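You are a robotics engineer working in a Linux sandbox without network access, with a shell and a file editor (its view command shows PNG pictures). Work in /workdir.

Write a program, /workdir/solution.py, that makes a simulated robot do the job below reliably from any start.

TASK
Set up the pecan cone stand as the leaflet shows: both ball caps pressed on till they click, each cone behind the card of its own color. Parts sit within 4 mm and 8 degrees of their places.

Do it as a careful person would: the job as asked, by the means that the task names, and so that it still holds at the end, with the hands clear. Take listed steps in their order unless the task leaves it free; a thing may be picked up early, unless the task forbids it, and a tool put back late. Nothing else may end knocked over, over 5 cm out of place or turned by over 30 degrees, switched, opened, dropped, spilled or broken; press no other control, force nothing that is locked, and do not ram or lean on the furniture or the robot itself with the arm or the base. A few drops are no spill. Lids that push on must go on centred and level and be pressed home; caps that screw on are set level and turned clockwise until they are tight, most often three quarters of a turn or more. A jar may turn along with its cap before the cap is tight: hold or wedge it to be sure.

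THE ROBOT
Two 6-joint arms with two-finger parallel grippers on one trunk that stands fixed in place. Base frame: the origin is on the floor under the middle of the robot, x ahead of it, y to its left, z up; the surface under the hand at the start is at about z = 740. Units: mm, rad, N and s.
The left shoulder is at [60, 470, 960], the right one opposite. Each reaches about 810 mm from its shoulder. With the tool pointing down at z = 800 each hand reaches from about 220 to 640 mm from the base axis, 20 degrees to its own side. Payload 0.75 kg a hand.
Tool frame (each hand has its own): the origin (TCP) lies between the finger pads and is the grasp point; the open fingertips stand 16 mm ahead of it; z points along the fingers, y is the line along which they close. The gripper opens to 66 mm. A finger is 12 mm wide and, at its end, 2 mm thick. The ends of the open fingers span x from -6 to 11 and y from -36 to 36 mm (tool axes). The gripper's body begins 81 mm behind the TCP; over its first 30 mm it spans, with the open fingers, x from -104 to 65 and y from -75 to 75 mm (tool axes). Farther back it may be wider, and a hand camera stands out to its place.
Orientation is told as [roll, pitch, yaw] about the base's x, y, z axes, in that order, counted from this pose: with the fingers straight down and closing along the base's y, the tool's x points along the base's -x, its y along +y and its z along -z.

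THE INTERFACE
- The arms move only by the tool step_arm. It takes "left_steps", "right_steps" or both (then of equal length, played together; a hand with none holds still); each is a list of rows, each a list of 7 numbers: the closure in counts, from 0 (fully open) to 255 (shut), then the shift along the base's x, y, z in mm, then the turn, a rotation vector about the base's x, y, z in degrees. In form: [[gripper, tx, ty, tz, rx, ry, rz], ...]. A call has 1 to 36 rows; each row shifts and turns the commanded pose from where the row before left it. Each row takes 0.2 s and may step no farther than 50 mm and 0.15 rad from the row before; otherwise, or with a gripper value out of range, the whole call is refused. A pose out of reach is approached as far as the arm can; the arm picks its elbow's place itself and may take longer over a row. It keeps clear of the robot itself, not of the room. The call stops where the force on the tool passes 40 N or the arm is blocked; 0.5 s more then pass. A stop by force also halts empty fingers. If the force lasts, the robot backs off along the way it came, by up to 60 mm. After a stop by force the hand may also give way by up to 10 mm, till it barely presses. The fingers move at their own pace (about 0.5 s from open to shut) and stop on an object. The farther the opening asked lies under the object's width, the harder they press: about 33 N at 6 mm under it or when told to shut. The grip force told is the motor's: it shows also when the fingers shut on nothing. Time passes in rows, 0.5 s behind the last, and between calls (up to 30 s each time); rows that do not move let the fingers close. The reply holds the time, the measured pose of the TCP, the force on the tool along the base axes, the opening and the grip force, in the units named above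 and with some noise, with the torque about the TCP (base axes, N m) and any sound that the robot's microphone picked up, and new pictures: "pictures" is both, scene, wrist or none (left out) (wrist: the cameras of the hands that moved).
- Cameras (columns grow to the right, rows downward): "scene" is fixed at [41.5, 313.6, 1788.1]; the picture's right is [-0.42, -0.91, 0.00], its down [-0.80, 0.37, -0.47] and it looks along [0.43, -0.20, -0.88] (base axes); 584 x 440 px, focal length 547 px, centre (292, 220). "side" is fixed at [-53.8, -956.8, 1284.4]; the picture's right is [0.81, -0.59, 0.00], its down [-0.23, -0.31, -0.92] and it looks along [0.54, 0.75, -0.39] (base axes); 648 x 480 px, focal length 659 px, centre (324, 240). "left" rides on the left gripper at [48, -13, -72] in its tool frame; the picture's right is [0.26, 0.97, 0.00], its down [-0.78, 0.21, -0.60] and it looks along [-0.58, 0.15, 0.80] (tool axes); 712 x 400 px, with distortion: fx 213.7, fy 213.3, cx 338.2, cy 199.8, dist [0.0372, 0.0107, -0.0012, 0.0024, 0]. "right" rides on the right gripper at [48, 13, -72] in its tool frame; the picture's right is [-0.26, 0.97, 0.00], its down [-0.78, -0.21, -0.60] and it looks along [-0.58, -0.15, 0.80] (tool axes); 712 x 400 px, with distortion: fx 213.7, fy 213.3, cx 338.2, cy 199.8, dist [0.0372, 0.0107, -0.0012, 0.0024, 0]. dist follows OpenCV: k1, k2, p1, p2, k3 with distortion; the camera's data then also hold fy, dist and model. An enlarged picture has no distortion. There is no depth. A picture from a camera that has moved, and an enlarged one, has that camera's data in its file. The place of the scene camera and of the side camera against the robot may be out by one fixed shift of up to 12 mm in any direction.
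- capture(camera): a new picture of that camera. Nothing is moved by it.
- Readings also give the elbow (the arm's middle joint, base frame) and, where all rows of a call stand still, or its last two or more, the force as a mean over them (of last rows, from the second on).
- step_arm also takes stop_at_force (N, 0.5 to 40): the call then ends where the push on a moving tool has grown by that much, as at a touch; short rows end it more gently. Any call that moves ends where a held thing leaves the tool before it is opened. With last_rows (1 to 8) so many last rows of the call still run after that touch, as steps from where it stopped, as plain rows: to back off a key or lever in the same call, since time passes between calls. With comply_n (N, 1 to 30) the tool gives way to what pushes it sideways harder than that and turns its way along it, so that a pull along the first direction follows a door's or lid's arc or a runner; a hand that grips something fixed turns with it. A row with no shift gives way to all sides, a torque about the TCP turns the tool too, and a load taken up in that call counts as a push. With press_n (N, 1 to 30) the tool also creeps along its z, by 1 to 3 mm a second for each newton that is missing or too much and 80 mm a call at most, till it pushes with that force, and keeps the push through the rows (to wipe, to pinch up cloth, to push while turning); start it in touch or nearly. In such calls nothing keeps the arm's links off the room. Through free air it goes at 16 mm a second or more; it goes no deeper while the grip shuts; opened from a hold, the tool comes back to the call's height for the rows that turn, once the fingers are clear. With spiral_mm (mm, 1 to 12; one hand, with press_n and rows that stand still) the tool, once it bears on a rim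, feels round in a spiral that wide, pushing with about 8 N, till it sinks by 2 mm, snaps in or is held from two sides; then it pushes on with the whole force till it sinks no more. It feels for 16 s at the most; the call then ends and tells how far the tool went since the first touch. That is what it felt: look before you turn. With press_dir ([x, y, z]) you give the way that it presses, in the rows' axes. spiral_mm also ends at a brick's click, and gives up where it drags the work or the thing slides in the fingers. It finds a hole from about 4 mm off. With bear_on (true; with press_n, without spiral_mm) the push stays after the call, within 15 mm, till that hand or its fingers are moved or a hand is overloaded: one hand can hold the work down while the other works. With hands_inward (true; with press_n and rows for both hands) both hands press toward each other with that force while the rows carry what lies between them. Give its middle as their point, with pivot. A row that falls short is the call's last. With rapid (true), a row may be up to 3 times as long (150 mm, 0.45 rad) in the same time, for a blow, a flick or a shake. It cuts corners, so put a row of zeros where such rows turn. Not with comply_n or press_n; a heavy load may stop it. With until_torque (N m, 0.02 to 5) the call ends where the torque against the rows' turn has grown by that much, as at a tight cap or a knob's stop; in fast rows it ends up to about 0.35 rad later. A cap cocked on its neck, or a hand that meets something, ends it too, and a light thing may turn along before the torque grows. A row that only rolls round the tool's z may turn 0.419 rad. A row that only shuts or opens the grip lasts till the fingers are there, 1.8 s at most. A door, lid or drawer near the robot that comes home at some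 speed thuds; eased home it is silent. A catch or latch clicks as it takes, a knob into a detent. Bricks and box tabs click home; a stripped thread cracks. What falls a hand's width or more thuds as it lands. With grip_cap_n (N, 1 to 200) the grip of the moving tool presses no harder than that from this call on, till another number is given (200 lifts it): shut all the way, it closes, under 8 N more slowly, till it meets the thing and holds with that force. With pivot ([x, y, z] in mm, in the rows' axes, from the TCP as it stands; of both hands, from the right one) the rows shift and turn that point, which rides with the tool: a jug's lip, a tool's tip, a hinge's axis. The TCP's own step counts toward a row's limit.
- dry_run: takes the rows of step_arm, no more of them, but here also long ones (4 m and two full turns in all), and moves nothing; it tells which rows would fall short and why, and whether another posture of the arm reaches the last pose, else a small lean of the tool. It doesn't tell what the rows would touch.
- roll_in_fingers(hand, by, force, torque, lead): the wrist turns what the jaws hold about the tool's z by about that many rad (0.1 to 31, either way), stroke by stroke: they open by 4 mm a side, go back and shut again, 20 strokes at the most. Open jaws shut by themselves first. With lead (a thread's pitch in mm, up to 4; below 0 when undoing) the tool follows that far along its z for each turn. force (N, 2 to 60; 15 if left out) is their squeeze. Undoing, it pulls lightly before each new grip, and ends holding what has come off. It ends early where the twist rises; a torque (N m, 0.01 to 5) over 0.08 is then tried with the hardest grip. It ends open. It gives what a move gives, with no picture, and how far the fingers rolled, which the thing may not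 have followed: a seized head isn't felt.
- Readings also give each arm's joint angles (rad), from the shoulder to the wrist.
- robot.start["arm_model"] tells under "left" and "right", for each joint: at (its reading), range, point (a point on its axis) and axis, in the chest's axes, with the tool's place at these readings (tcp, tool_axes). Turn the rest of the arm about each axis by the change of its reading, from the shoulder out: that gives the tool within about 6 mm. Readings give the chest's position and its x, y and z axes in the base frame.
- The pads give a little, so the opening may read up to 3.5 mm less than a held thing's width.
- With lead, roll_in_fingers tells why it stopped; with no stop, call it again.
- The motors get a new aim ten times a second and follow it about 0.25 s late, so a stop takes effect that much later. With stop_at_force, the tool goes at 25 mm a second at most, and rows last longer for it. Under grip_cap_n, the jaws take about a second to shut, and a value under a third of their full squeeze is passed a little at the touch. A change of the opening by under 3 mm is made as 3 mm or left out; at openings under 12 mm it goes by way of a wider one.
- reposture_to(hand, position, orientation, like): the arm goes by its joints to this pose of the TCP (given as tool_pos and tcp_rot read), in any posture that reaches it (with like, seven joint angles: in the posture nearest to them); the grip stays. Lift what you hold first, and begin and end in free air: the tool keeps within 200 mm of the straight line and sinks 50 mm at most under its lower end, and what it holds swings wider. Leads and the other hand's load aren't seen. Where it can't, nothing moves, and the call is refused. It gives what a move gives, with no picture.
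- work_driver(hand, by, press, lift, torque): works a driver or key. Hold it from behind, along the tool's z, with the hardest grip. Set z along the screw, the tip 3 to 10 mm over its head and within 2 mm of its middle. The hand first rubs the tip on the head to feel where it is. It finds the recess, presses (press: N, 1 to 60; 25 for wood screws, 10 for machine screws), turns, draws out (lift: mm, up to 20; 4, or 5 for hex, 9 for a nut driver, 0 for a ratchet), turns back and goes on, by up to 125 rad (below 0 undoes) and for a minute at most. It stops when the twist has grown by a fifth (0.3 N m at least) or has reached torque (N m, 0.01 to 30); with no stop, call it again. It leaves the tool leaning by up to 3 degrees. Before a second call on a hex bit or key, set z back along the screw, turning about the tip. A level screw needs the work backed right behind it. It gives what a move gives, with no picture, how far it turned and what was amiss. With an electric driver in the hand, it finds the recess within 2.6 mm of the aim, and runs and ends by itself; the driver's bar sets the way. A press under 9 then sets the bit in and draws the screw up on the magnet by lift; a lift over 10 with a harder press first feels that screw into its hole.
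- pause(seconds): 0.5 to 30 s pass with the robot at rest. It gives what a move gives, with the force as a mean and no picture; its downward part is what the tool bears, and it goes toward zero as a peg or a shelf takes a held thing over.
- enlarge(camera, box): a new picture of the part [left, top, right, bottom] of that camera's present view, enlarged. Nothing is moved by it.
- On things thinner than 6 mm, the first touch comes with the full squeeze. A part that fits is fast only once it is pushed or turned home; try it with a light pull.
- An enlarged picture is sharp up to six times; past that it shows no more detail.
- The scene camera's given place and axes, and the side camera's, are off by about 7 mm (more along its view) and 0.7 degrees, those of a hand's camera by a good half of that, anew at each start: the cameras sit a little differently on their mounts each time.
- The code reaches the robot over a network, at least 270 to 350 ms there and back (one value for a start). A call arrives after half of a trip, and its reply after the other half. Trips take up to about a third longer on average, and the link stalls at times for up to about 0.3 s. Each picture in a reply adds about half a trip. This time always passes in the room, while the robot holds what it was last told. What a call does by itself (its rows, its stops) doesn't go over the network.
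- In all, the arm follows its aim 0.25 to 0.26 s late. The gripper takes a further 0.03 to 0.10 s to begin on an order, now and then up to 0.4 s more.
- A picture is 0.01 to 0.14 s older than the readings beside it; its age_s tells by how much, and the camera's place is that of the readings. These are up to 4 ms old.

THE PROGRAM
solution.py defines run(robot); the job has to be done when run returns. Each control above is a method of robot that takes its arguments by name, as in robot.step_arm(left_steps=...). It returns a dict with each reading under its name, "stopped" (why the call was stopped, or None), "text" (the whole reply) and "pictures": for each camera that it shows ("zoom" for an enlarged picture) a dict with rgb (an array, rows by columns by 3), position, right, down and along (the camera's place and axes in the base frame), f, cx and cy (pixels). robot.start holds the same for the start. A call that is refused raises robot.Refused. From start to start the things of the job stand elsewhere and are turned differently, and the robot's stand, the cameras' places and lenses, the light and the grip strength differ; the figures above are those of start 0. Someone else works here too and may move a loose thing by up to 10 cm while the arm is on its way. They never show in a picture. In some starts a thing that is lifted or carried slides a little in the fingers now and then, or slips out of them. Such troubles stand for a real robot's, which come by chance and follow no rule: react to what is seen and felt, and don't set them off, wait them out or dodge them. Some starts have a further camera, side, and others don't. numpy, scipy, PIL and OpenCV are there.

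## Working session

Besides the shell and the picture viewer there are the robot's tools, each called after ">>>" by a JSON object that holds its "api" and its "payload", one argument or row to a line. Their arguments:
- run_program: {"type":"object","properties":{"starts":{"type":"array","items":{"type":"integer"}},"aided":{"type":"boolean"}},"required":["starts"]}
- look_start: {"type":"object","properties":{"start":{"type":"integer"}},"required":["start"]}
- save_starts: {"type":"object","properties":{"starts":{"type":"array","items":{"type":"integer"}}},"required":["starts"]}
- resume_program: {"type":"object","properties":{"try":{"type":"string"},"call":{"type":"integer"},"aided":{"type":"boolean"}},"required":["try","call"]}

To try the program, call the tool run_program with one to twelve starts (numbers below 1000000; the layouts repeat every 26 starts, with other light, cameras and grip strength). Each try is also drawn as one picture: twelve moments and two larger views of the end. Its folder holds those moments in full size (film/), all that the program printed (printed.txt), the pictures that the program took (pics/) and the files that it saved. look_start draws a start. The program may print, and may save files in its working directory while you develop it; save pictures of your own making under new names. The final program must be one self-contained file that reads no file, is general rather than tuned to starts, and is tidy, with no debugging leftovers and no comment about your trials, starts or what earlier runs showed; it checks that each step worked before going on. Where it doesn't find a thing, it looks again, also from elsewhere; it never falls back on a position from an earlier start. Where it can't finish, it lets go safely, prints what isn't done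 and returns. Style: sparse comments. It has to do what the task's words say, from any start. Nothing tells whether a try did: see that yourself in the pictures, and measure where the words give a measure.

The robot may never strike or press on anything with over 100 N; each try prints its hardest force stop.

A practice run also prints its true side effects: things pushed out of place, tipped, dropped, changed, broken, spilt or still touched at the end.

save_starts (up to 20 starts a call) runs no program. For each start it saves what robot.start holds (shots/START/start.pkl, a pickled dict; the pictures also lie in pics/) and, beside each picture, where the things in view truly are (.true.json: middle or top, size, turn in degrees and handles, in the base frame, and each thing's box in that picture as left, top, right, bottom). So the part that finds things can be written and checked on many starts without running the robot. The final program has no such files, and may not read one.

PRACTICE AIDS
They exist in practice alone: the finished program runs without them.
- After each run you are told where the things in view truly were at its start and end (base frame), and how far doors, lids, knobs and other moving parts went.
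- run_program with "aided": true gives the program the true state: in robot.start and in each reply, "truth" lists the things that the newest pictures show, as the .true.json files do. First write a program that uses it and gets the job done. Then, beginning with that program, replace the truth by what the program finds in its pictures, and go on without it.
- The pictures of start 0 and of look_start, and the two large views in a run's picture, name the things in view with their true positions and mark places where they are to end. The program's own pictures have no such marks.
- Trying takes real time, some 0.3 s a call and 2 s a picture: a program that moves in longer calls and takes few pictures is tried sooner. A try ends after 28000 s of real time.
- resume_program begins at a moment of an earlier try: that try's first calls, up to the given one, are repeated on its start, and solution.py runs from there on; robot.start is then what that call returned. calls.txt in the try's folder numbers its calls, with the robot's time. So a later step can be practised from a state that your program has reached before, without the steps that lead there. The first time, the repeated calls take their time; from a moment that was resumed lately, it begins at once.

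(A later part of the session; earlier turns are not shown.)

View /tmp/b.png

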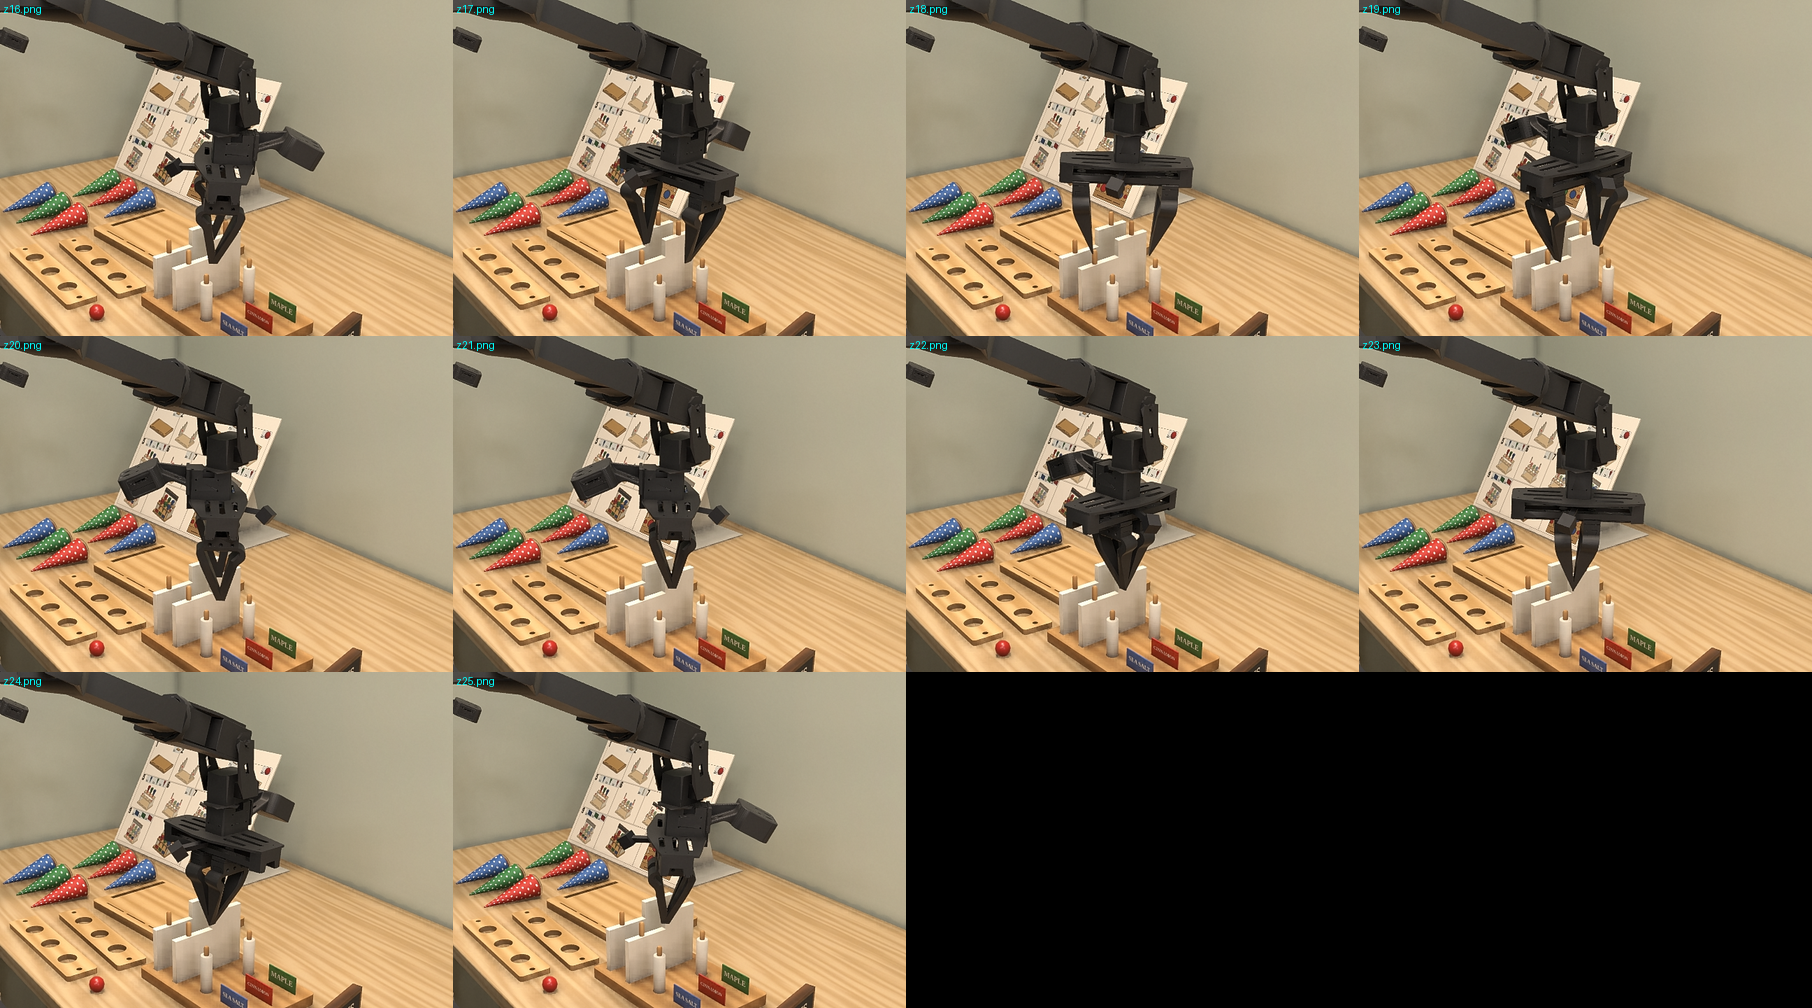

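```bash
cd /workdir; ls; wc -l src/* dev/*; ls runs
```

```text
dev
lay.py
mont.py
pics
runs
shots
solution.py
src
start0
     89 src/a_geom.py
    131 src/b_shape.py
    275 src/d_vision.py
      0 dev/__pycache__
     38 dev/basic.py
     36 dev/dimfit.py
     45 dev/kin.py
     27 dev/logr.py
     23 dev/models0.py
     19 dev/viz.py
    683 total
002_start1
004_start0
005_start0
006_start0
007_start0
008_start0wc: dev/__pycache__: Is a directory
```

```bash
cd /workdir; cat src/a_geom.py src/b_shape.py src/d_vision.py
```

```text
import cv2
import numpy as np
from scipy.spatial import ConvexHull
from scipy.spatial.transform import Rotation

# ---------------------------------------------------------------- geometry

X, Y, Z = np.eye(3)
DOWN = np.diag([-1.0, 1.0, -1.0])
rad, deg, norm = np.radians, np.degrees, np.linalg.norm


def rx(a):
    c, s = np.cos(a), np.sin(a)
    return np.array([[1, 0, 0], [0, c, -s], [0, s, c]])


def ry(a):
    c, s = np.cos(a), np.sin(a)
    return np.array([[c, 0, s], [0, 1, 0], [-s, 0, c]])


def rz(a):
    c, s = np.cos(a), np.sin(a)
    return np.array([[c, -s, 0], [s, c, 0], [0, 0, 1]])


def rot(v):
    return cv2.Rodrigues(np.asarray(v, float))[0]


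def rotvec(R):
    return Rotation.from_matrix(R).as_rotvec()


def pose(R=None, p=(0, 0, 0)):
    T = np.eye(4)
    if R is not None:
        T[:3, :3] = R
    T[:3, 3] = p
    return T


def at(x=0.0, y=0.0, z=0.0, yaw=0.0):
    return pose(rz(yaw), (x, y, z))


def inv(T):
    return pose(T[:3, :3].T, -T[:3, :3].T @ T[:3, 3])


def apply(T, P):
    return np.asarray(P) @ T[:3, :3].T + T[:3, 3]


def unit(v):
    return v / np.maximum(norm(v, axis=-1, keepdims=True), 1e-12)


def wrap(a):
    return (a + np.pi) % (2 * np.pi) - np.pi


def yaw_of(T):
    return np.arctan2(T[1, 0] - T[0, 1], T[0, 0] + T[1, 1])


def tilt_of(T):
    return np.arccos(np.clip(T[2, 2], -1, 1))


def twist(xi, pivot):
    """The motion that turns by xi[3:] about pivot and shifts by xi[:3]."""
    R = rot(xi[3:])
    return pose(R, pivot + xi[:3] - R @ pivot)


def untwist(M, pivot):
    return np.r_[apply(M, pivot) - pivot, rotvec(M[:3, :3])]


def between(A, B, t):
    R = rot(t * rotvec(B[:3, :3] @ A[:3, :3].T)) @ A[:3, :3]
    return pose(R, A[:3, 3] + t * (B[:3, 3] - A[:3, 3]))


def turn_onto(a, b):
    axis = np.cross(a, b)
    return rot(unit(axis) * np.arctan2(norm(axis), a @ b))


# ---------------------------------------------------------------- shapes

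class Shape:
    """A rigid thing: sampled edges for the cameras, convex solids for hiding and collisions."""

    def __init__(self):
        # edge columns: point, tangent, normal of face one and of face two, spacing, face one is brighter
        self.edges = np.zeros((0, 14))
        # outline columns: point on the axis, radius, slope, spacing
        self.outlines = np.zeros((0, 6))
        self.balls, self.solids, self.corners = [], [], []
        self.names, self.onames = [], []

    def add(self, P, t, n1, n2, gap, bright, name=''):
        rows = np.zeros((len(P), 14))
        rows[:, 0:3], rows[:, 3:6], rows[:, 6:9], rows[:, 9:12] = P, t, n1, n2
        rows[:, 12], rows[:, 13] = gap, bright
        self.edges = np.vstack([self.edges, rows])
        self.names += [name] * len(P)

    def line(self, a, b, n1, n2, bright=False, gap=1.5, name=''):
        a, b = np.array(a, float), np.array(b, float)
        n = max(1, round(norm(b - a) / gap - 0.1))
        self.add(a + np.outer((np.arange(n) + 0.5) / n, b - a), unit(b - a), n1, n2, gap, bright, name)

    def ring(self, centre, r, wall, face=Z, bright=False, name=''):
        n = max(16, round(r * 4 / 8) * 8)
        a = (np.arange(n) + 0.5) * 2 * np.pi / n
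        out = np.c_[np.cos(a), np.sin(a), 0 * a]
        self.add(centre + r * out, np.cross(Z, out), face, wall * out, 2 * np.pi * r / n, bright, name)

    def rim(self, x, y, z, dx, dy, wall, corner=0.0, name=''):
        """The edges of a level rectangle; its walls face out (1) or in (-1)."""
        for n, t, half, length in ((X, Y, dx, dy), (-X, Y, dx, dy), (Y, X, dy, dx), (-Y, X, dy, dx)):
            mid = np.array([x, y, z]) + n * half / 2
            if length > 5:
                reach = t * (length / 2 - corner)
                self.line(mid - reach, mid + reach, Z, wall * n, True, name=name + str(n.astype(int)[:2]))

    def prism(self, outline, thick, frame, name=''):
        """The edges of a counter-clockwise outline drawn out along the z of frame."""
        P = np.c_[outline, np.zeros(len(outline))] @ frame.T
        ez = frame[:, 2]
        sides = np.cross(unit(np.roll(P, -1, 0) - P), ez)
        for i, (a, b) in enumerate(zip(P, np.roll(P, -1, 0))):
            for s in (1, -1):
                self.line(a + s * ez * thick / 2, b + s * ez * thick / 2, sides[i], s * ez, name=f'{name}s{i}{s:+d}')
            if thick > 5:
                self.line(a - ez * thick / 2, a + ez * thick / 2, sides[i], sides[i - 1], name=f'{name}c{i}')

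    def solid(self, points):
        points = np.array(points, float)
        self.solids.append(np.unique(ConvexHull(points).equations.round(5), axis=0))
        self.corners.append(points)

    def box(self, xs, ys, zs):
        self.solid([(x, y, z) for x in xs for y in ys for z in zs])

    def turned(self, x, y, z0, r0, z1, r1, name=''):
        """An upright cylinder or cone."""
        n = round((z1 - z0) / 1.5 - 0.1)
        t = (np.arange(n) + 0.5) / n
        one = np.ones(n)
        rows = np.c_[x * one, y * one, z0 + t * (z1 - z0), r0 + t * (r1 - r0), one * (r1 - r0) / (z1 - z0), 1.5 * one]
        self.outlines = np.vstack([self.outlines, rows])
        self.onames += [name] * n
        a = np.arange(10) * np.pi / 5
        self.solid([(x + r * np.cos(b), y + r * np.sin(b), z) for z, r in ((z0, r0), (z1, r1)) for b in a])

    def peg(self, x, y, z0, z1, name=''):
        self.turned(x, y, z0, 4.0, z1 - 2, 4.0, name)
        self.ring(np.array([x, y, z1]), 2.4, 1, name=name + 'top')

    def seen_from(self, eye):
        """Edge points facing eye: points, tangents, directions into face one, spacings, polarities."""
        E = self.edges
        ray = unit(eye - E[:, :3])
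        one, two = (ray * E[:, 6:9]).sum(1), (ray * E[:, 9:12]).sum(1)
        into = np.cross(E[:, 3:6], E[:, 6:9])
        into *= -np.sign((into * E[:, 9:12]).sum(1))[:, None]
        keep = (np.maximum(one, two) > 0.05) & (np.minimum(abs(one), abs(two) + E[:, 13]) > 0.04)
        parts = [np.c_[E[:, :6], into, E[:, 12], E[:, 13] * (one > 0.1), np.arange(len(E))][keep]]
        O = self.outlines
        if len(O):
            d = eye - O[:, :3]
            cos = (O[:, 3] + O[:, 4] * d[:, 2]) / np.maximum(np.hypot(d[:, 0], d[:, 1]), 1e-6)
            for s in (1, -1):
                a = np.arctan2(d[:, 1], d[:, 0]) + s * np.arccos(np.clip(cos, -1, 1))
                out = np.c_[np.cos(a), np.sin(a), 0 * a]
                rows = np.c_[O[:, :3] + out * O[:, 3:4], unit(Z + out * O[:, 4:5]), -out, O[:, 5], 0 * a, len(E) + np.arange(len(O))]
                parts.append(rows[abs(cos) < 0.9])
        for centre, r in self.balls:
            d = norm(eye - centre)
            w = (eye - centre) / d
            u = unit(np.cross(w, X + 0.31 * Y))
            a = np.arange(48)[:, None] * np.pi / 24
            out = np.cos(a) * u + np.sin(a) * np.cross(w, u)
            P = centre + w * r * r / d + out * r * np.sqrt(max(1 - (r / d) ** 2, 0))
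            parts.append(np.c_[P, np.cross(w, out), -out, np.full(48, r * np.pi / 24), np.zeros(48), -np.ones(48)])
        return np.vstack(parts)

    def bound(self):
        P = np.vstack(self.corners)
        self.middle = (P.min(0) + P.max(0)) / 2
        self.radius = norm(P - self.middle, axis=1).max()
        return self


def depth_in(shape, P):
    """How far the points lie inside the shape; below zero outside."""
    return np.max([-(P @ S[:, :3].T + S[:, 3]).max(1) for S in shape.solids], axis=0)


def hides(shape, eye, P, grow):
    """Which points the shape hides from eye, all in its own frame."""
    d = P - eye
    along = np.clip(d @ (shape.middle - eye) / (d * d).sum(1), 0, 1)
    near = np.flatnonzero(norm(eye + d * along[:, None] - shape.middle, axis=1) < shape.radius + max(grow, 0))
    hidden = np.zeros(len(P), bool)
    if len(near):
        d = d[near]
        end = 1 - 1.0 / norm(d, axis=1)
        for S in shape.solids:
            rate = d @ S[:, :3].T + 1e-9
            t = (grow - S[:, :3] @ eye - S[:, 3]) / rate
            enter = np.where(rate < 0, t, 0).max(1)
            leave = np.where(rate > 0, t, 1).min(1)
            hidden[near] |= (enter < np.minimum(leave, end)) & (enter > 0)
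    return hidden


# ---------------------------------------------------------------- vision

BINS = 16


class Thing:
    def __init__(self, name, shape, T):
        self.name, self.shape, self.T = name, shape, T
        self.solid_only = False

    @property
    def middle(self):
        return apply(self.T, self.shape.middle)


class View:
    """A picture without distortion; T is the pose of its camera."""

    def __init__(self, picture):
        self.rgb = np.asarray(picture["rgb"])
        self.h, self.w = self.rgb.shape[:2]
        self.f = float(picture["f"])
        self.c = np.array([picture["cx"], picture["cy"]], float) - 0.5
        U, _, V = np.linalg.svd(np.column_stack([picture[k] for k in ("right", "down", "along")]))
        self.T = pose(U @ V, picture["position"])
        self.smooth = cv2.GaussianBlur(self.rgb.astype(np.float32), (0, 0), 0.7)
        self.screens = []
        self.maps = None

    @property
    def eye(self):
        return self.T[:3, 3]

    def project(self, P):
        Q = (P - self.eye) @ self.T[:3, :3]
        depth = np.maximum(Q[..., 2:], 1e-3)
        return self.c + self.f * Q[..., :2] / depth, depth[..., 0]

    def rays(self, uv):
        d = (np.asarray(uv, float) - self.c) / self.f
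        return np.concatenate([d, np.ones(d.shape[:-1] + (1,))], -1) @ self.T[:3, :3].T

    def on_level(self, uv, z):
        d = self.rays(uv)
        return self.eye + d * ((z - self.eye[2]) / d[..., 2:])

    def inside(self, uv, margin=3):
        return (uv > margin).all(-1) & (uv < np.array([self.w, self.h]) - 1 - margin).all(-1)

    def slopes(self, P):
        """How the pixels of points move as the points do."""
        Q = (P - self.eye) @ self.T[:3, :3]
        R = self.T[:3, :3].T
        return (R[None, :2] - (Q[:, :2] / Q[:, 2:])[:, :, None] * R[2]) * (self.f / Q[:, 2])[:, None, None]

    def distances(self):
        """For each direction of brightening, the distance to the nearest such edge; then for either sense."""
        if self.maps is None:
            self.maps = edge_distances(self.smooth)
        return self.maps


def tone(rgb):
    """Brightness and two hues, on scales that don't depend on the light."""
    L = np.log(rgb + 25)
    return np.stack([L.mean(-1), 1.6 * (L[..., 0] - L[..., 1]), 1.6 * (L[..., 2] - L[..., 1])], -1)


def edge_distances(img):
    F = cv2.GaussianBlur(tone(img), (0, 0), 0.8)
    F = F - 0.7 * cv2.GaussianBlur(F, (0, 0), 4)
    gx, gy = (cv2.Sobel(F, cv2.CV_32F, *d, scale=1 / 8) for d in ((1, 0), (0, 1)))
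    a = 0.5 * np.arctan2(2 * (gx * gy).sum(-1), (gx * gx - gy * gy).sum(-1))
    g = gx * np.cos(a)[..., None] + gy * np.sin(a)[..., None]
    a = a + np.pi * (g[..., 0] < 0)
    size = norm(g, axis=-1)
    low = max(0.008, 2.2 * np.median(size))
    dx, dy = (np.clip(size * f(a) * 10000, -3e4, 3e4).astype(np.int16) for f in (np.cos, np.sin))
    found = cv2.Canny(dx, dy, low * 10000, low * 16000, L2gradient=True) > 0
    rows, cols = np.nonzero(found)
    a = a[found]
    maps = np.empty((BINS + BINS // 2,) + found.shape, np.float32)
    for k in range(BINS):
        mask = np.ones(found.shape, np.uint8)
        hit = abs(wrap(a - k * 2 * np.pi / BINS)) < rad(21)
        mask[rows[hit], cols[hit]] = 0
        maps[k] = np.minimum(cv2.distanceTransform(mask, cv2.DIST_L2, 3), 200)
    maps[BINS:] = np.minimum(maps[:BINS // 2], maps[BINS // 2:BINS])
    return maps


class Trace:
    """The edge points of some things that a view should show."""

    def __init__(self, view, things, others=(), pitch=5.0, most=400):
        rows = [np.zeros((0, 12))]
        for i, thing in enumerate(things):
            eye = apply(inv(thing.T), view.eye)
            E = thing.shape.seen_from(eye)
            P = apply(thing.T, E[:, :3])
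            uv, depth = view.project(P)
            ahead = view.project(P + E[:, 3:6] @ thing.T[:3, :3].T * E[:, 9:10])[0]
            ok = view.inside(uv) & (depth > 15)
            walked = np.cumsum(np.minimum(norm(ahead - uv, axis=1), pitch) * ok) // pitch
            ok &= np.diff(walked, prepend=0) > 0
            E, P = E[ok], P[ok]
            ok = ~hides(thing.shape, eye, E[:, :3], -0.4)
            for other in list(things) + list(others) + view.screens:
                if other is not thing:
                    back = inv(other.T)
                    ok &= ~hides(other.shape, apply(back, view.eye), apply(back, P), getattr(other, "blur", 0.2))
            rows.append(np.c_[E[ok, :9], E[ok, 10], np.full(ok.sum(), i), E[ok, 11]])
        rows = np.vstack(rows)
        if len(rows) > most:
            rows = rows[np.linspace(0, len(rows) - 1, most).astype(int)]
        self.view, self.things, self.rows = view, list(things), rows
        self.signed, self.owner = rows[:, 9] > 0, rows[:, 10].astype(int)
        self.update()

    def __len__(self):
        return len(self.rows)

    def update(self):
        T = np.array([t.T for t in self.things])[self.owner]
        turn = lambda v: np.einsum("nij,nj->ni", T[:, :3, :3], v)
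        self.P = turn(self.rows[:, :3]) + T[:, :3, 3]
        self.uv, self.depth = self.view.project(self.P)
        self.J = self.view.slopes(self.P)
        self.along = unit(np.einsum("nij,nj->ni", self.J, turn(self.rows[:, 3:6])))
        self.across = self.along[:, ::-1] * [1, -1]
        into = np.einsum("nij,nj->ni", self.J, turn(self.rows[:, 6:9]))
        self.across *= np.where((into * self.across).sum(1) < 0, -1, 1)[:, None]

    def bins(self):
        k = np.round(np.arctan2(self.across[:, 1], self.across[:, 0]) * BINS / (2 * np.pi)).astype(int)
        return np.where(self.signed, k % BINS, BINS + k % (BINS // 2))

    def motion(self, pivot):
        """Pixel shifts for a twist of the things about pivot."""
        return np.concatenate([self.J, np.cross((self.P - pivot)[:, None], self.J)], 2)

    def measure(self, reach):
        """Offsets to the edges in the picture, across each edge, and how clear these are."""
        half = int(2 * reach) + 3
        s = np.arange(-half, half + 1) * 0.5
        grid = (self.uv[:, None, None] + self.along[:, None, None] * np.array([-1.5, 0, 1.5])[None, :, None, None]
                + self.across[:, None, None] * s[None, None, :, None]).reshape(-1, len(s), 2).astype(np.float32)
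        strip = cv2.remap(self.view.smooth, grid, None, cv2.INTER_LINEAR, borderMode=cv2.BORDER_REPLICATE)
        strip = strip.reshape(len(self), 3, len(s), 3).mean(1)
        rise = strip[:, 2:] - strip[:, :-2]
        level = strip.mean(1, keepdims=True) + 25
        g = rise / level
        g = np.stack([g.mean(-1), 1.6 * (g[..., 0] - g[..., 1]), 1.6 * (g[..., 2] - g[..., 1])], -1)
        size = norm(g, axis=-1)
        size *= ~self.signed[:, None] | (g[..., 0] > 0)
        mid, left, right = size[:, 1:-1], size[:, :-2], size[:, 2:]
        peak = (mid > left) & (mid >= right) & (mid > 0.012)
        s = s[2:-2]
        k = np.argmax(peak * np.sqrt(np.minimum(mid, 0.1)) * np.exp(-0.5 * (s / (0.6 * reach)) ** 2), 1)
        i = np.arange(len(self))
        mid, left, right = mid[i, k], left[i, k], right[i, k]
        offset = s[k] + 0.25 * (right - left) / np.maximum(2 * mid - left - right, 1e-9) * peak[i, k]
        return offset, peak[i, k] * np.minimum(mid / 0.04, 1)

    def support(self):
        """The share of the points that lie on an edge."""
        if not len(self):
            return 0.0
        offset, clear = self.measure(2)
        return float(np.mean((abs(offset) < 1.3) & (clear > 0)))


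def spread(shift, turn, R=None):
    """The square root of a twist's covariance: mm and degrees along the axes R."""
    L = np.diag(np.r_[np.ones(3) * shift, np.ones(3) * rad(turn)])
    return L if R is None else np.kron(np.eye(2), R) @ L


class Freedom:
    """Views or things that may move together by the twist L @ z about pivot, with z of unit spread."""

    def __init__(self, members, L, pivot):
        self.members, self.L, self.pivot = list(members), L, np.array(pivot, float)
        self.start = [m.T.copy() for m in self.members]
        self.z = np.zeros(L.shape[1])

    def set(self, z):
        self.z = np.array(z)
        M = twist(self.L @ self.z, self.pivot)
        for m, T in zip(self.members, self.start):
            m.T = M @ T

    def motion(self, trace):
        moves = np.array([t in self.members for t in trace.things], float)[trace.owner] - (trace.view in self.members)
        return moves[:, None, None] * trace.motion(self.pivot + (self.L @ self.z)[:3]) @ self.L


def refine(traces, freedoms, reaches=(4, 3, 2, 2)):
    """Moves the freedoms till the edges fit; gives the covariance that is left."""
    traces = [t for t in traces if len(t)]
    cuts = np.cumsum([len(f.z) for f in freedoms])
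    H = np.eye(cuts[-1])
    for reach in reaches if traces else ():
        J, r, w = [], [], []
        for trace in traces:
            trace.update()
            offset, clear = trace.measure(reach)
            J.append(np.hstack([np.einsum("ni,nij->nj", trace.across, f.motion(trace)) for f in freedoms]))
            r.append(offset)
            w.append(clear)
        J, r, w = np.vstack(J), np.concatenate(r), np.concatenate(w)
        z = np.concatenate([f.z for f in freedoms])
        step = np.zeros(len(z))
        for scale in (reach * 0.6, reach * 0.4, reach * 0.3):
            weight = w / (1 + ((r - J @ step) / scale) ** 2) ** 2
            H = (J.T * weight) @ J + np.eye(len(z))
            step = np.linalg.solve(H, J.T @ (weight * r) - z)
        for f, part in zip(freedoms, np.split(z + step, cuts[:-1])):
            f.set(part)
    for trace in traces:
        trace.update()
    return np.linalg.inv(H)


def search(traces, freedom, tries=1500):
    """Finds the best fit within the freedom's spread, by a swarm of guesses that narrows down."""
    traces = [t for t in traces if len(t)]
    if not traces:
        return
    rng = np.random.default_rng(1)
    size = len(freedom.z)
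    total = sum(len(t) for t in traces)
    sets = []
    for t in traces:
        t.update()
        pick = np.linspace(0, len(t) - 1, max(1, min(len(t), 200 * len(t) // total))).astype(int)
        sets.append((t, pick, t.bins()[pick], np.einsum("ni,nij->nj", t.across, freedom.motion(t))[pick]))
    J = np.vstack([s[3] for s in sets])
    gain, axes = np.linalg.eigh(J.T @ J / len(J))
    gain = np.sqrt(np.maximum(gain, 1e-12))
    z0 = freedom.z

    def score(zs, width):
        xi = zs @ freedom.L.T
        R = Rotation.from_rotvec(xi[:, 3:]).as_matrix()
        back = inv(twist(freedom.L @ z0, freedom.pivot))
        fit = 0
        for t, pick, bins, _ in sets:
            if t.view in freedom.members:
                camera = back @ t.view.T
                Q = np.einsum("kni,kij->knj", t.P[pick] - freedom.pivot - xi[:, None, :3], R, optimize=True)
            else:
                camera = t.view.T
                Q = (apply(back, t.P[pick]) - freedom.pivot) @ R.transpose(0, 2, 1) + xi[:, None, :3]
            Q = (Q + freedom.pivot - camera[:3, 3]) @ camera[:3, :3]
            uv = (t.view.c + 0.5 + t.view.f * Q[..., :2] / np.maximum(Q[..., 2:], 1)).astype(np.int32)
            u, v = np.clip(uv[..., 0], 0, t.view.w - 1), np.clip(uv[..., 1], 0, t.view.h - 1)
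            near = 1 / (1 + (t.view.distances()[bins, v, u] / width) ** 2)
            fit = fit + np.where((u == uv[..., 0]) & (v == uv[..., 1]), near, 0.2).sum(1)
        return fit / len(J) - 0.004 * (zs * zs).sum(1)

    zs = z0 + rng.normal(size=(2 * tries, size))
    zs[0] = z0
    width = max(gain.max() / 3.5, 2.0)
    while True:
        fit = score(zs, width)
        best = zs[np.argsort(-fit)[:tries // 30]]
        if width < 1.6:
            break
        jitter = rng.normal(size=(tries, size)) * np.minimum(0.6 * width / gain, 0.5) @ axes.T
        zs = np.vstack([best, np.repeat(best, 30, 0)[:tries] + jitter])
        width *= 0.7
    freedom.set(best[0])
```

```bash
cd /workdir; cat dev/kin.py dev/logr.py dev/basic.py dev/viz.py dev/models0.py mont.py
```

```text
import numpy as np
from scipy.spatial.transform import Rotation
SIGN={'left':-1.0,'right':1.0}
SH={'left':np.array([60.,470,960]),'right':np.array([60.,-470,960])}
UP,FORE,HAND,BEND=305.94,300.0,199.7,0.1974
LIM=np.array([[-3.054,3.054],[-1.815,1.2217],[0.035,3.106],[-3.054,3.054],[-1.8326,2.199],[-3.054,3.054]])
def rx(a): c,s=np.cos(a),np.sin(a); return np.array([[1,0,0],[0,c,-s],[0,s,c]])
def ry(a): c,s=np.cos(a),np.sin(a); return np.array([[c,0,s],[0,1,0],[-s,0,c]])
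def rz(a): c,s=np.cos(a),np.sin(a); return np.array([[c,-s,0],[s,c,0],[0,0,1]])
DOWN=np.diag([-1.,1,-1])
def pose(R=None,p=(0,0,0)):
    T=np.eye(4)
    if R is not None: T[:3,:3]=R
    T[:3,3]=p; return T
def inv(T): return pose(T[:3,:3].T,-T[:3,:3].T@T[:3,3])
def rv(R): return Rotation.from_matrix(R).as_rotvec()
def rot(v): return Rotation.from_rotvec(v).as_matrix()
def read_pose(r,h):
    a=r[h+'_tcp_rot']; return pose(rz(a[2])@ry(a[1])@rx(a[0])@DOWN,r[h+'_tool_pos'])
def read_q(r,h): return np.delete(np.array(r[h+'_joint angles'],float),2)
def chain(h,q):
    s=SIGN[h]; R0=rz(s*q[0]); e=SH[h]+R0@ry(q[1]+BEND)[:,2]*UP
    R2=R0@ry(q[1]+q[2]); w=e+R2[:,2]*FORE; R3=R2@rz(s*q[3]); R4=R3@ry(q[4]); R=R4@rz(s*q[5])
    T=pose(R,w+R[:,2]*HAND)
    ax=np.array([[0,0,s],R0[:,1],R0[:,1],s*R2[:,2],R3[:,1],s*R[:,2]]); pt=np.array([SH[h],SH[h],e,w,w,w])
    return T,ax,pt
def fk(h,q): return chain(h,q)[0]
def jac(h,q):
    T,ax,pt=chain(h,q); return np.vstack([np.cross(ax,T[:3,3]-pt).T,ax.T])
def ik(h,T,like=None):
    s=SIGN[h]; w=T[:3,3]-HAND*T[:3,2]-SH[h]; d=np.linalg.norm(w)
    if d>UP+FORE-0.5: return None
    az=np.arctan2(w[1],w[0]); el=np.arctan2(np.hypot(w[0],w[1]),w[2])
    a=np.arccos((UP*UP+d*d-FORE*FORE)/(2*UP*d)); b=np.arccos((FORE*FORE+d*d-UP*UP)/(2*FORE*d))
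    q1=el-a-BEND; q2=el+b-q1
    M=(rz(az)@ry(el+b)).T@T[:3,:3]
    q4=np.arccos(np.clip(M[2,2],-1,1)); q3=np.arctan2(M[1,2],M[0,2]); q5=np.arctan2(M[2,1],-M[2,0])
    wrap=lambda x:(x+np.pi)%(2*np.pi)-np.pi
    A=np.array([s*az,q1,q2,s*q3,q4,s*q5]); B=np.array([s*az,q1,q2,wrap(s*q3+np.pi),-q4,wrap(s*q5+np.pi)])
    if like is None: return A
    return A if abs(A-like).sum()<=abs(B-like).sum() else B
def tool(p,yaw=0,lean=0,az=None):
    """yaw of hand (deg), lean outward (deg) towards azimuth az"""
    az=np.radians(yaw if az is None else az)
    return pose(rot(np.array([np.sin(az),-np.cos(az),0])*np.radians(lean))@rz(np.radians(yaw))@DOWN,p)
import pickle,time,numpy as np,cv2
class Log:
    """wraps the robot and records each call"""
    def __init__(s,robot,name='log.pkl'):
        s.r=robot; s.f=open(name,'wb'); s.Refused=robot.Refused; s.start=robot.start; s.n=0; s.put('start',{},robot.start)
    def put(s,name,kw,r,note=None):
        r=dict(r); pics={}
        for c,p in (r.get('pictures') or {}).items():
            p=dict(p); p['png']=cv2.imencode('.png',p.pop('rgb'))[1]; pics[c]=p
        r['pictures']=pics
        pickle.dump((name,kw,r),s.f); s.f.flush()
    def note(s,**kw):
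        pickle.dump(('note',kw,{}),s.f); s.f.flush()
    def __getattr__(s,name):
        def call(**kw):
            r=getattr(s.r,name)(**kw); s.n+=1; s.put(name,kw,r); return r
        return call
def load(path):
    out=[]
    with open(path,'rb') as f:
        while True:
            try: n,kw,r=pickle.load(f)
            except Exception: break
            out.append((n,kw,r))
    return out
def pic(p):
    p=dict(p); p['rgb']=cv2.imdecode(p['png'],1); return p
import numpy as np
from kin import *
class Bot:
    def __init__(s,robot):
        s.robot=robot; s.last=robot.start
        s.cmd={}; s.grip={'left':0,'right':0}
        for h in SH:
            T=read_pose(s.last,h); s.cmd[h]=pose(DOWN,T[:3,3]+[0,0,8])
    def T(s,h): return read_pose(s.last,h)
    def rows(s,h,Ts):
        out=[]; A=s.cmd[h]
        for B in Ts:
            out.append([int(s.grip[h])]+[float(v) for v in B[:3,3]-A[:3,3]]+[float(v) for v in np.degrees(rv(B[:3,:3]@A[:3,:3].T))]); A=B
        s.cmd[h]=A; return out
    def go(s,goals,step=35,still=0,line=False,n=None,**kw):
        Q={h:(ik(h,s.cmd[h]),ik(h,T)) for h,T in goals.items()}
        if n is None:
            n=1
            for h,T in goals.items():
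                n=max(n,np.linalg.norm(T[:3,3]-s.cmd[h][:3,3])*1.25/step,np.linalg.norm(rv(T[:3,:3]@s.cmd[h][:3,:3].T))/0.1,abs(Q[h][1]-Q[h][0]).max()/0.1)
            n=int(np.ceil(n))
        R={}
        for h,T in goals.items():
            A=s.cmd[h]
            if line: Ts=[pose(rot(rv(T[:3,:3]@A[:3,:3].T)*t)@A[:3,:3],A[:3,3]+(T[:3,3]-A[:3,3])*t) for t in np.arange(1,n+1)/n]
            else: Ts=[fk(h,Q[h][0]+(Q[h][1]-Q[h][0])*t) for t in np.arange(1,n+1)/n]
            R[h]=s.rows(h,Ts+[T]*still)
        for i in range(0,n+still,36):
            s.last=s.robot.step_arm(**{h+'_steps':R[h][i:i+36] for h in R},**kw)
            if s.last['stopped']: print('STOPPED',s.last['stopped'])
        if hasattr(s.robot,'note'): s.robot.note(cmd={h:T.copy() for h,T in s.cmd.items()})
        return s.last
    def zoom_at(s,cam,P,mag):
        p=s.robot.start['pictures'][cam]; d=np.array(P)-p['position']; z=d@p['along']
        u,v=p['cx']+p['f']*(d@p['right'])/z,p['cy']+p['f']*(d@p['down'])/z
        H,W=p['rgb'].shape[:2]; w,hh=W/mag/2,H/mag/2
        u=np.clip(u,w,W-w); v=np.clip(v,hh,H-hh)
        return s.robot.enlarge(camera=cam,box=[int(u-w),int(v-hh),int(u+w),int(v+hh)])
import numpy as np, cv2
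from PIL import Image
def draw(traces,s=2,meas=True):
    v=traces[0].view
    im=cv2.resize(v.rgb,None,fx=s,fy=s,interpolation=cv2.INTER_CUBIC)
    for t in traces:
        if not len(t): continue
        t.update(); o,c=t.measure(2)
        for p,oo,cc in zip(t.uv,o,c):
            col=(0,255,0) if (abs(oo)<1.3 and cc>0) else (255,0,255)
            cv2.circle(im,tuple(int(round(x*16)) for x in (p+.5)*s-.5),int(16*(1.0 if s<1.5 else 1.3)),col,-1,cv2.LINE_AA,4)
    return im
def sheet(ims,out,cols=2):
    w=max(i.shape[1] for i in ims);h=max(i.shape[0] for i in ims); rows=(len(ims)+cols-1)//cols
    W=np.zeros((h*rows,w*cols,3),np.uint8)
    for i,im in enumerate(ims):
        W[h*(i//cols):h*(i//cols)+im.shape[0],w*(i%cols):w*(i%cols)+im.shape[1]]=im
        cv2.putText(W,str(i),(w*(i%cols)+4,h*(i//cols)+16),0,0.55,(0,255,255),2)
    Image.fromarray(W).save(out)
D=dict(bl=256,bw=172,slu=112,slv=15,slw=11,sll=129,cv=-72,cu=68,cl=57,cw=3,
 sl=250,sw=54,hr=15.8,hu=68,pu=112,pr=4.5,
 et=10,el=128,lo=80,hi=108,st=7,pf=-37,pb=37,ph=24,
 por=9,poh=70,pop=85,rl=232,rw=158,gl=250,gt=16,gh=44,cdl=56,cdh=40,cdt=2,
 c0=1.5,c1=23.5,cz=112,br=11,bz=10)
def models(D):
    globals().update(D); M={}
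    s=M['base']=Shape(); s.rim(0,0,16,bl,bw,1,7,'out'); s.box((-bl/2,bl/2),(-bw/2,bw/2),(0,16))
    for u in (-slu,slu): s.rim(u,slv,16,slw,sll,-1,0,'slot')
    for u in (-cu,0,cu): s.rim(u,cv,16,cl,cw,-1,0,'cslot')
    s=M['shelf']=Shape(); s.rim(0,0,10,sl,sw,1,6,'out'); s.box((-sl/2,sl/2),(-sw/2,sw/2),(0,10))
    for u in (-hu,0,hu): s.ring(np.array([u,0,10]),hr,-1,Z,True,'hole')
    for u in (-pu,pu): s.ring(np.array([u,0,10]),pr,-1,Z,True,'phole')
    s=M['board']=Shape(); s.prism([(-el/2,0),(el/2,0),(el/2,hi),(st,hi),(st,lo),(-el/2,lo)],et,np.array([Y,Z,X]).T)
    s.box((-et/2,et/2),(-el/2,el/2),(0,lo)); s.box((-et/2,et/2),(st,el/2),(0,hi)); s.peg(0,pf,lo,lo+ph,'pf'); s.peg(0,pb,hi,hi+ph,'pb')
    s=M['post']=Shape(); s.turned(0,0,0,por,poh-1,por,'body'); s.ring(np.array([0,0,poh-.3]),por-.3,1,name='top'); s.peg(0,0,poh,pop,'peg')
    s=M['rack']=Shape(); s.rim(0,0,16,rl,rw,1,6,'out'); s.box((-rl/2,rl/2),(-rw/2,rw/2),(0,16))
    s=M['sign']=Shape(); s.prism([(-gl/2,0),(gl/2,0),(gl/2,gh),(-gl/2,gh)],gt,np.array([X,Z,-Y]).T); s.box((-gl/2,gl/2),(-gt/2,gt/2),(0,gh))
    s=M['card']=Shape(); s.prism([(-cdl/2,0),(cdl/2,0),(cdl/2,cdh),(-cdl/2,cdh)],cdt,np.array([X,Z,-Y]).T); s.box((-cdl/2,cdl/2),(-cdt/2,cdt/2),(0,cdh))
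    s=M['cone']=Shape(); s.turned(0,0,0,c0,cz,c1,'side'); s.ring(np.array([0,0,cz]),c1,1,Z,name='rim'); s.edges[:,6:9]=s.edges[:,9:12]; s.ring(np.array([0,0,0]),c0,1,-Z,name='tip')
    s=M['cap']=Shape(); s.balls.append((np.array([0,0,bz]),br)); s.box((-7,7),(-7,7),(3,17))
    for s in M.values(): s.bound()
    return M
import sys
from PIL import Image, ImageDraw
def mont(files,out,cols=2,scale=1.0,label=False):
    ims=[Image.open(f).convert('RGB') for f in files]
    ims=[im.resize((int(im.width*scale),int(im.height*scale)),Image.LANCZOS) for im in ims]
    w=max(i.width for i in ims);h=max(i.height for i in ims)
    rows=(len(ims)+cols-1)//cols
    W=Image.new('RGB',(w*cols,h*rows))
    d=ImageDraw.Draw(W)
    for i,im in enumerate(ims):
        W.paste(im,(w*(i%cols),h*(i//cols)))
        if label: d.text((w*(i%cols)+3,h*(i//cols)+3),files[i].split('/')[-1],fill=(0,255,255))
    W.save(out)
if __name__=='__main__':
    mont(sys.argv[4:],sys.argv[1],int(sys.argv[2]),float(sys.argv[3]),True)
```

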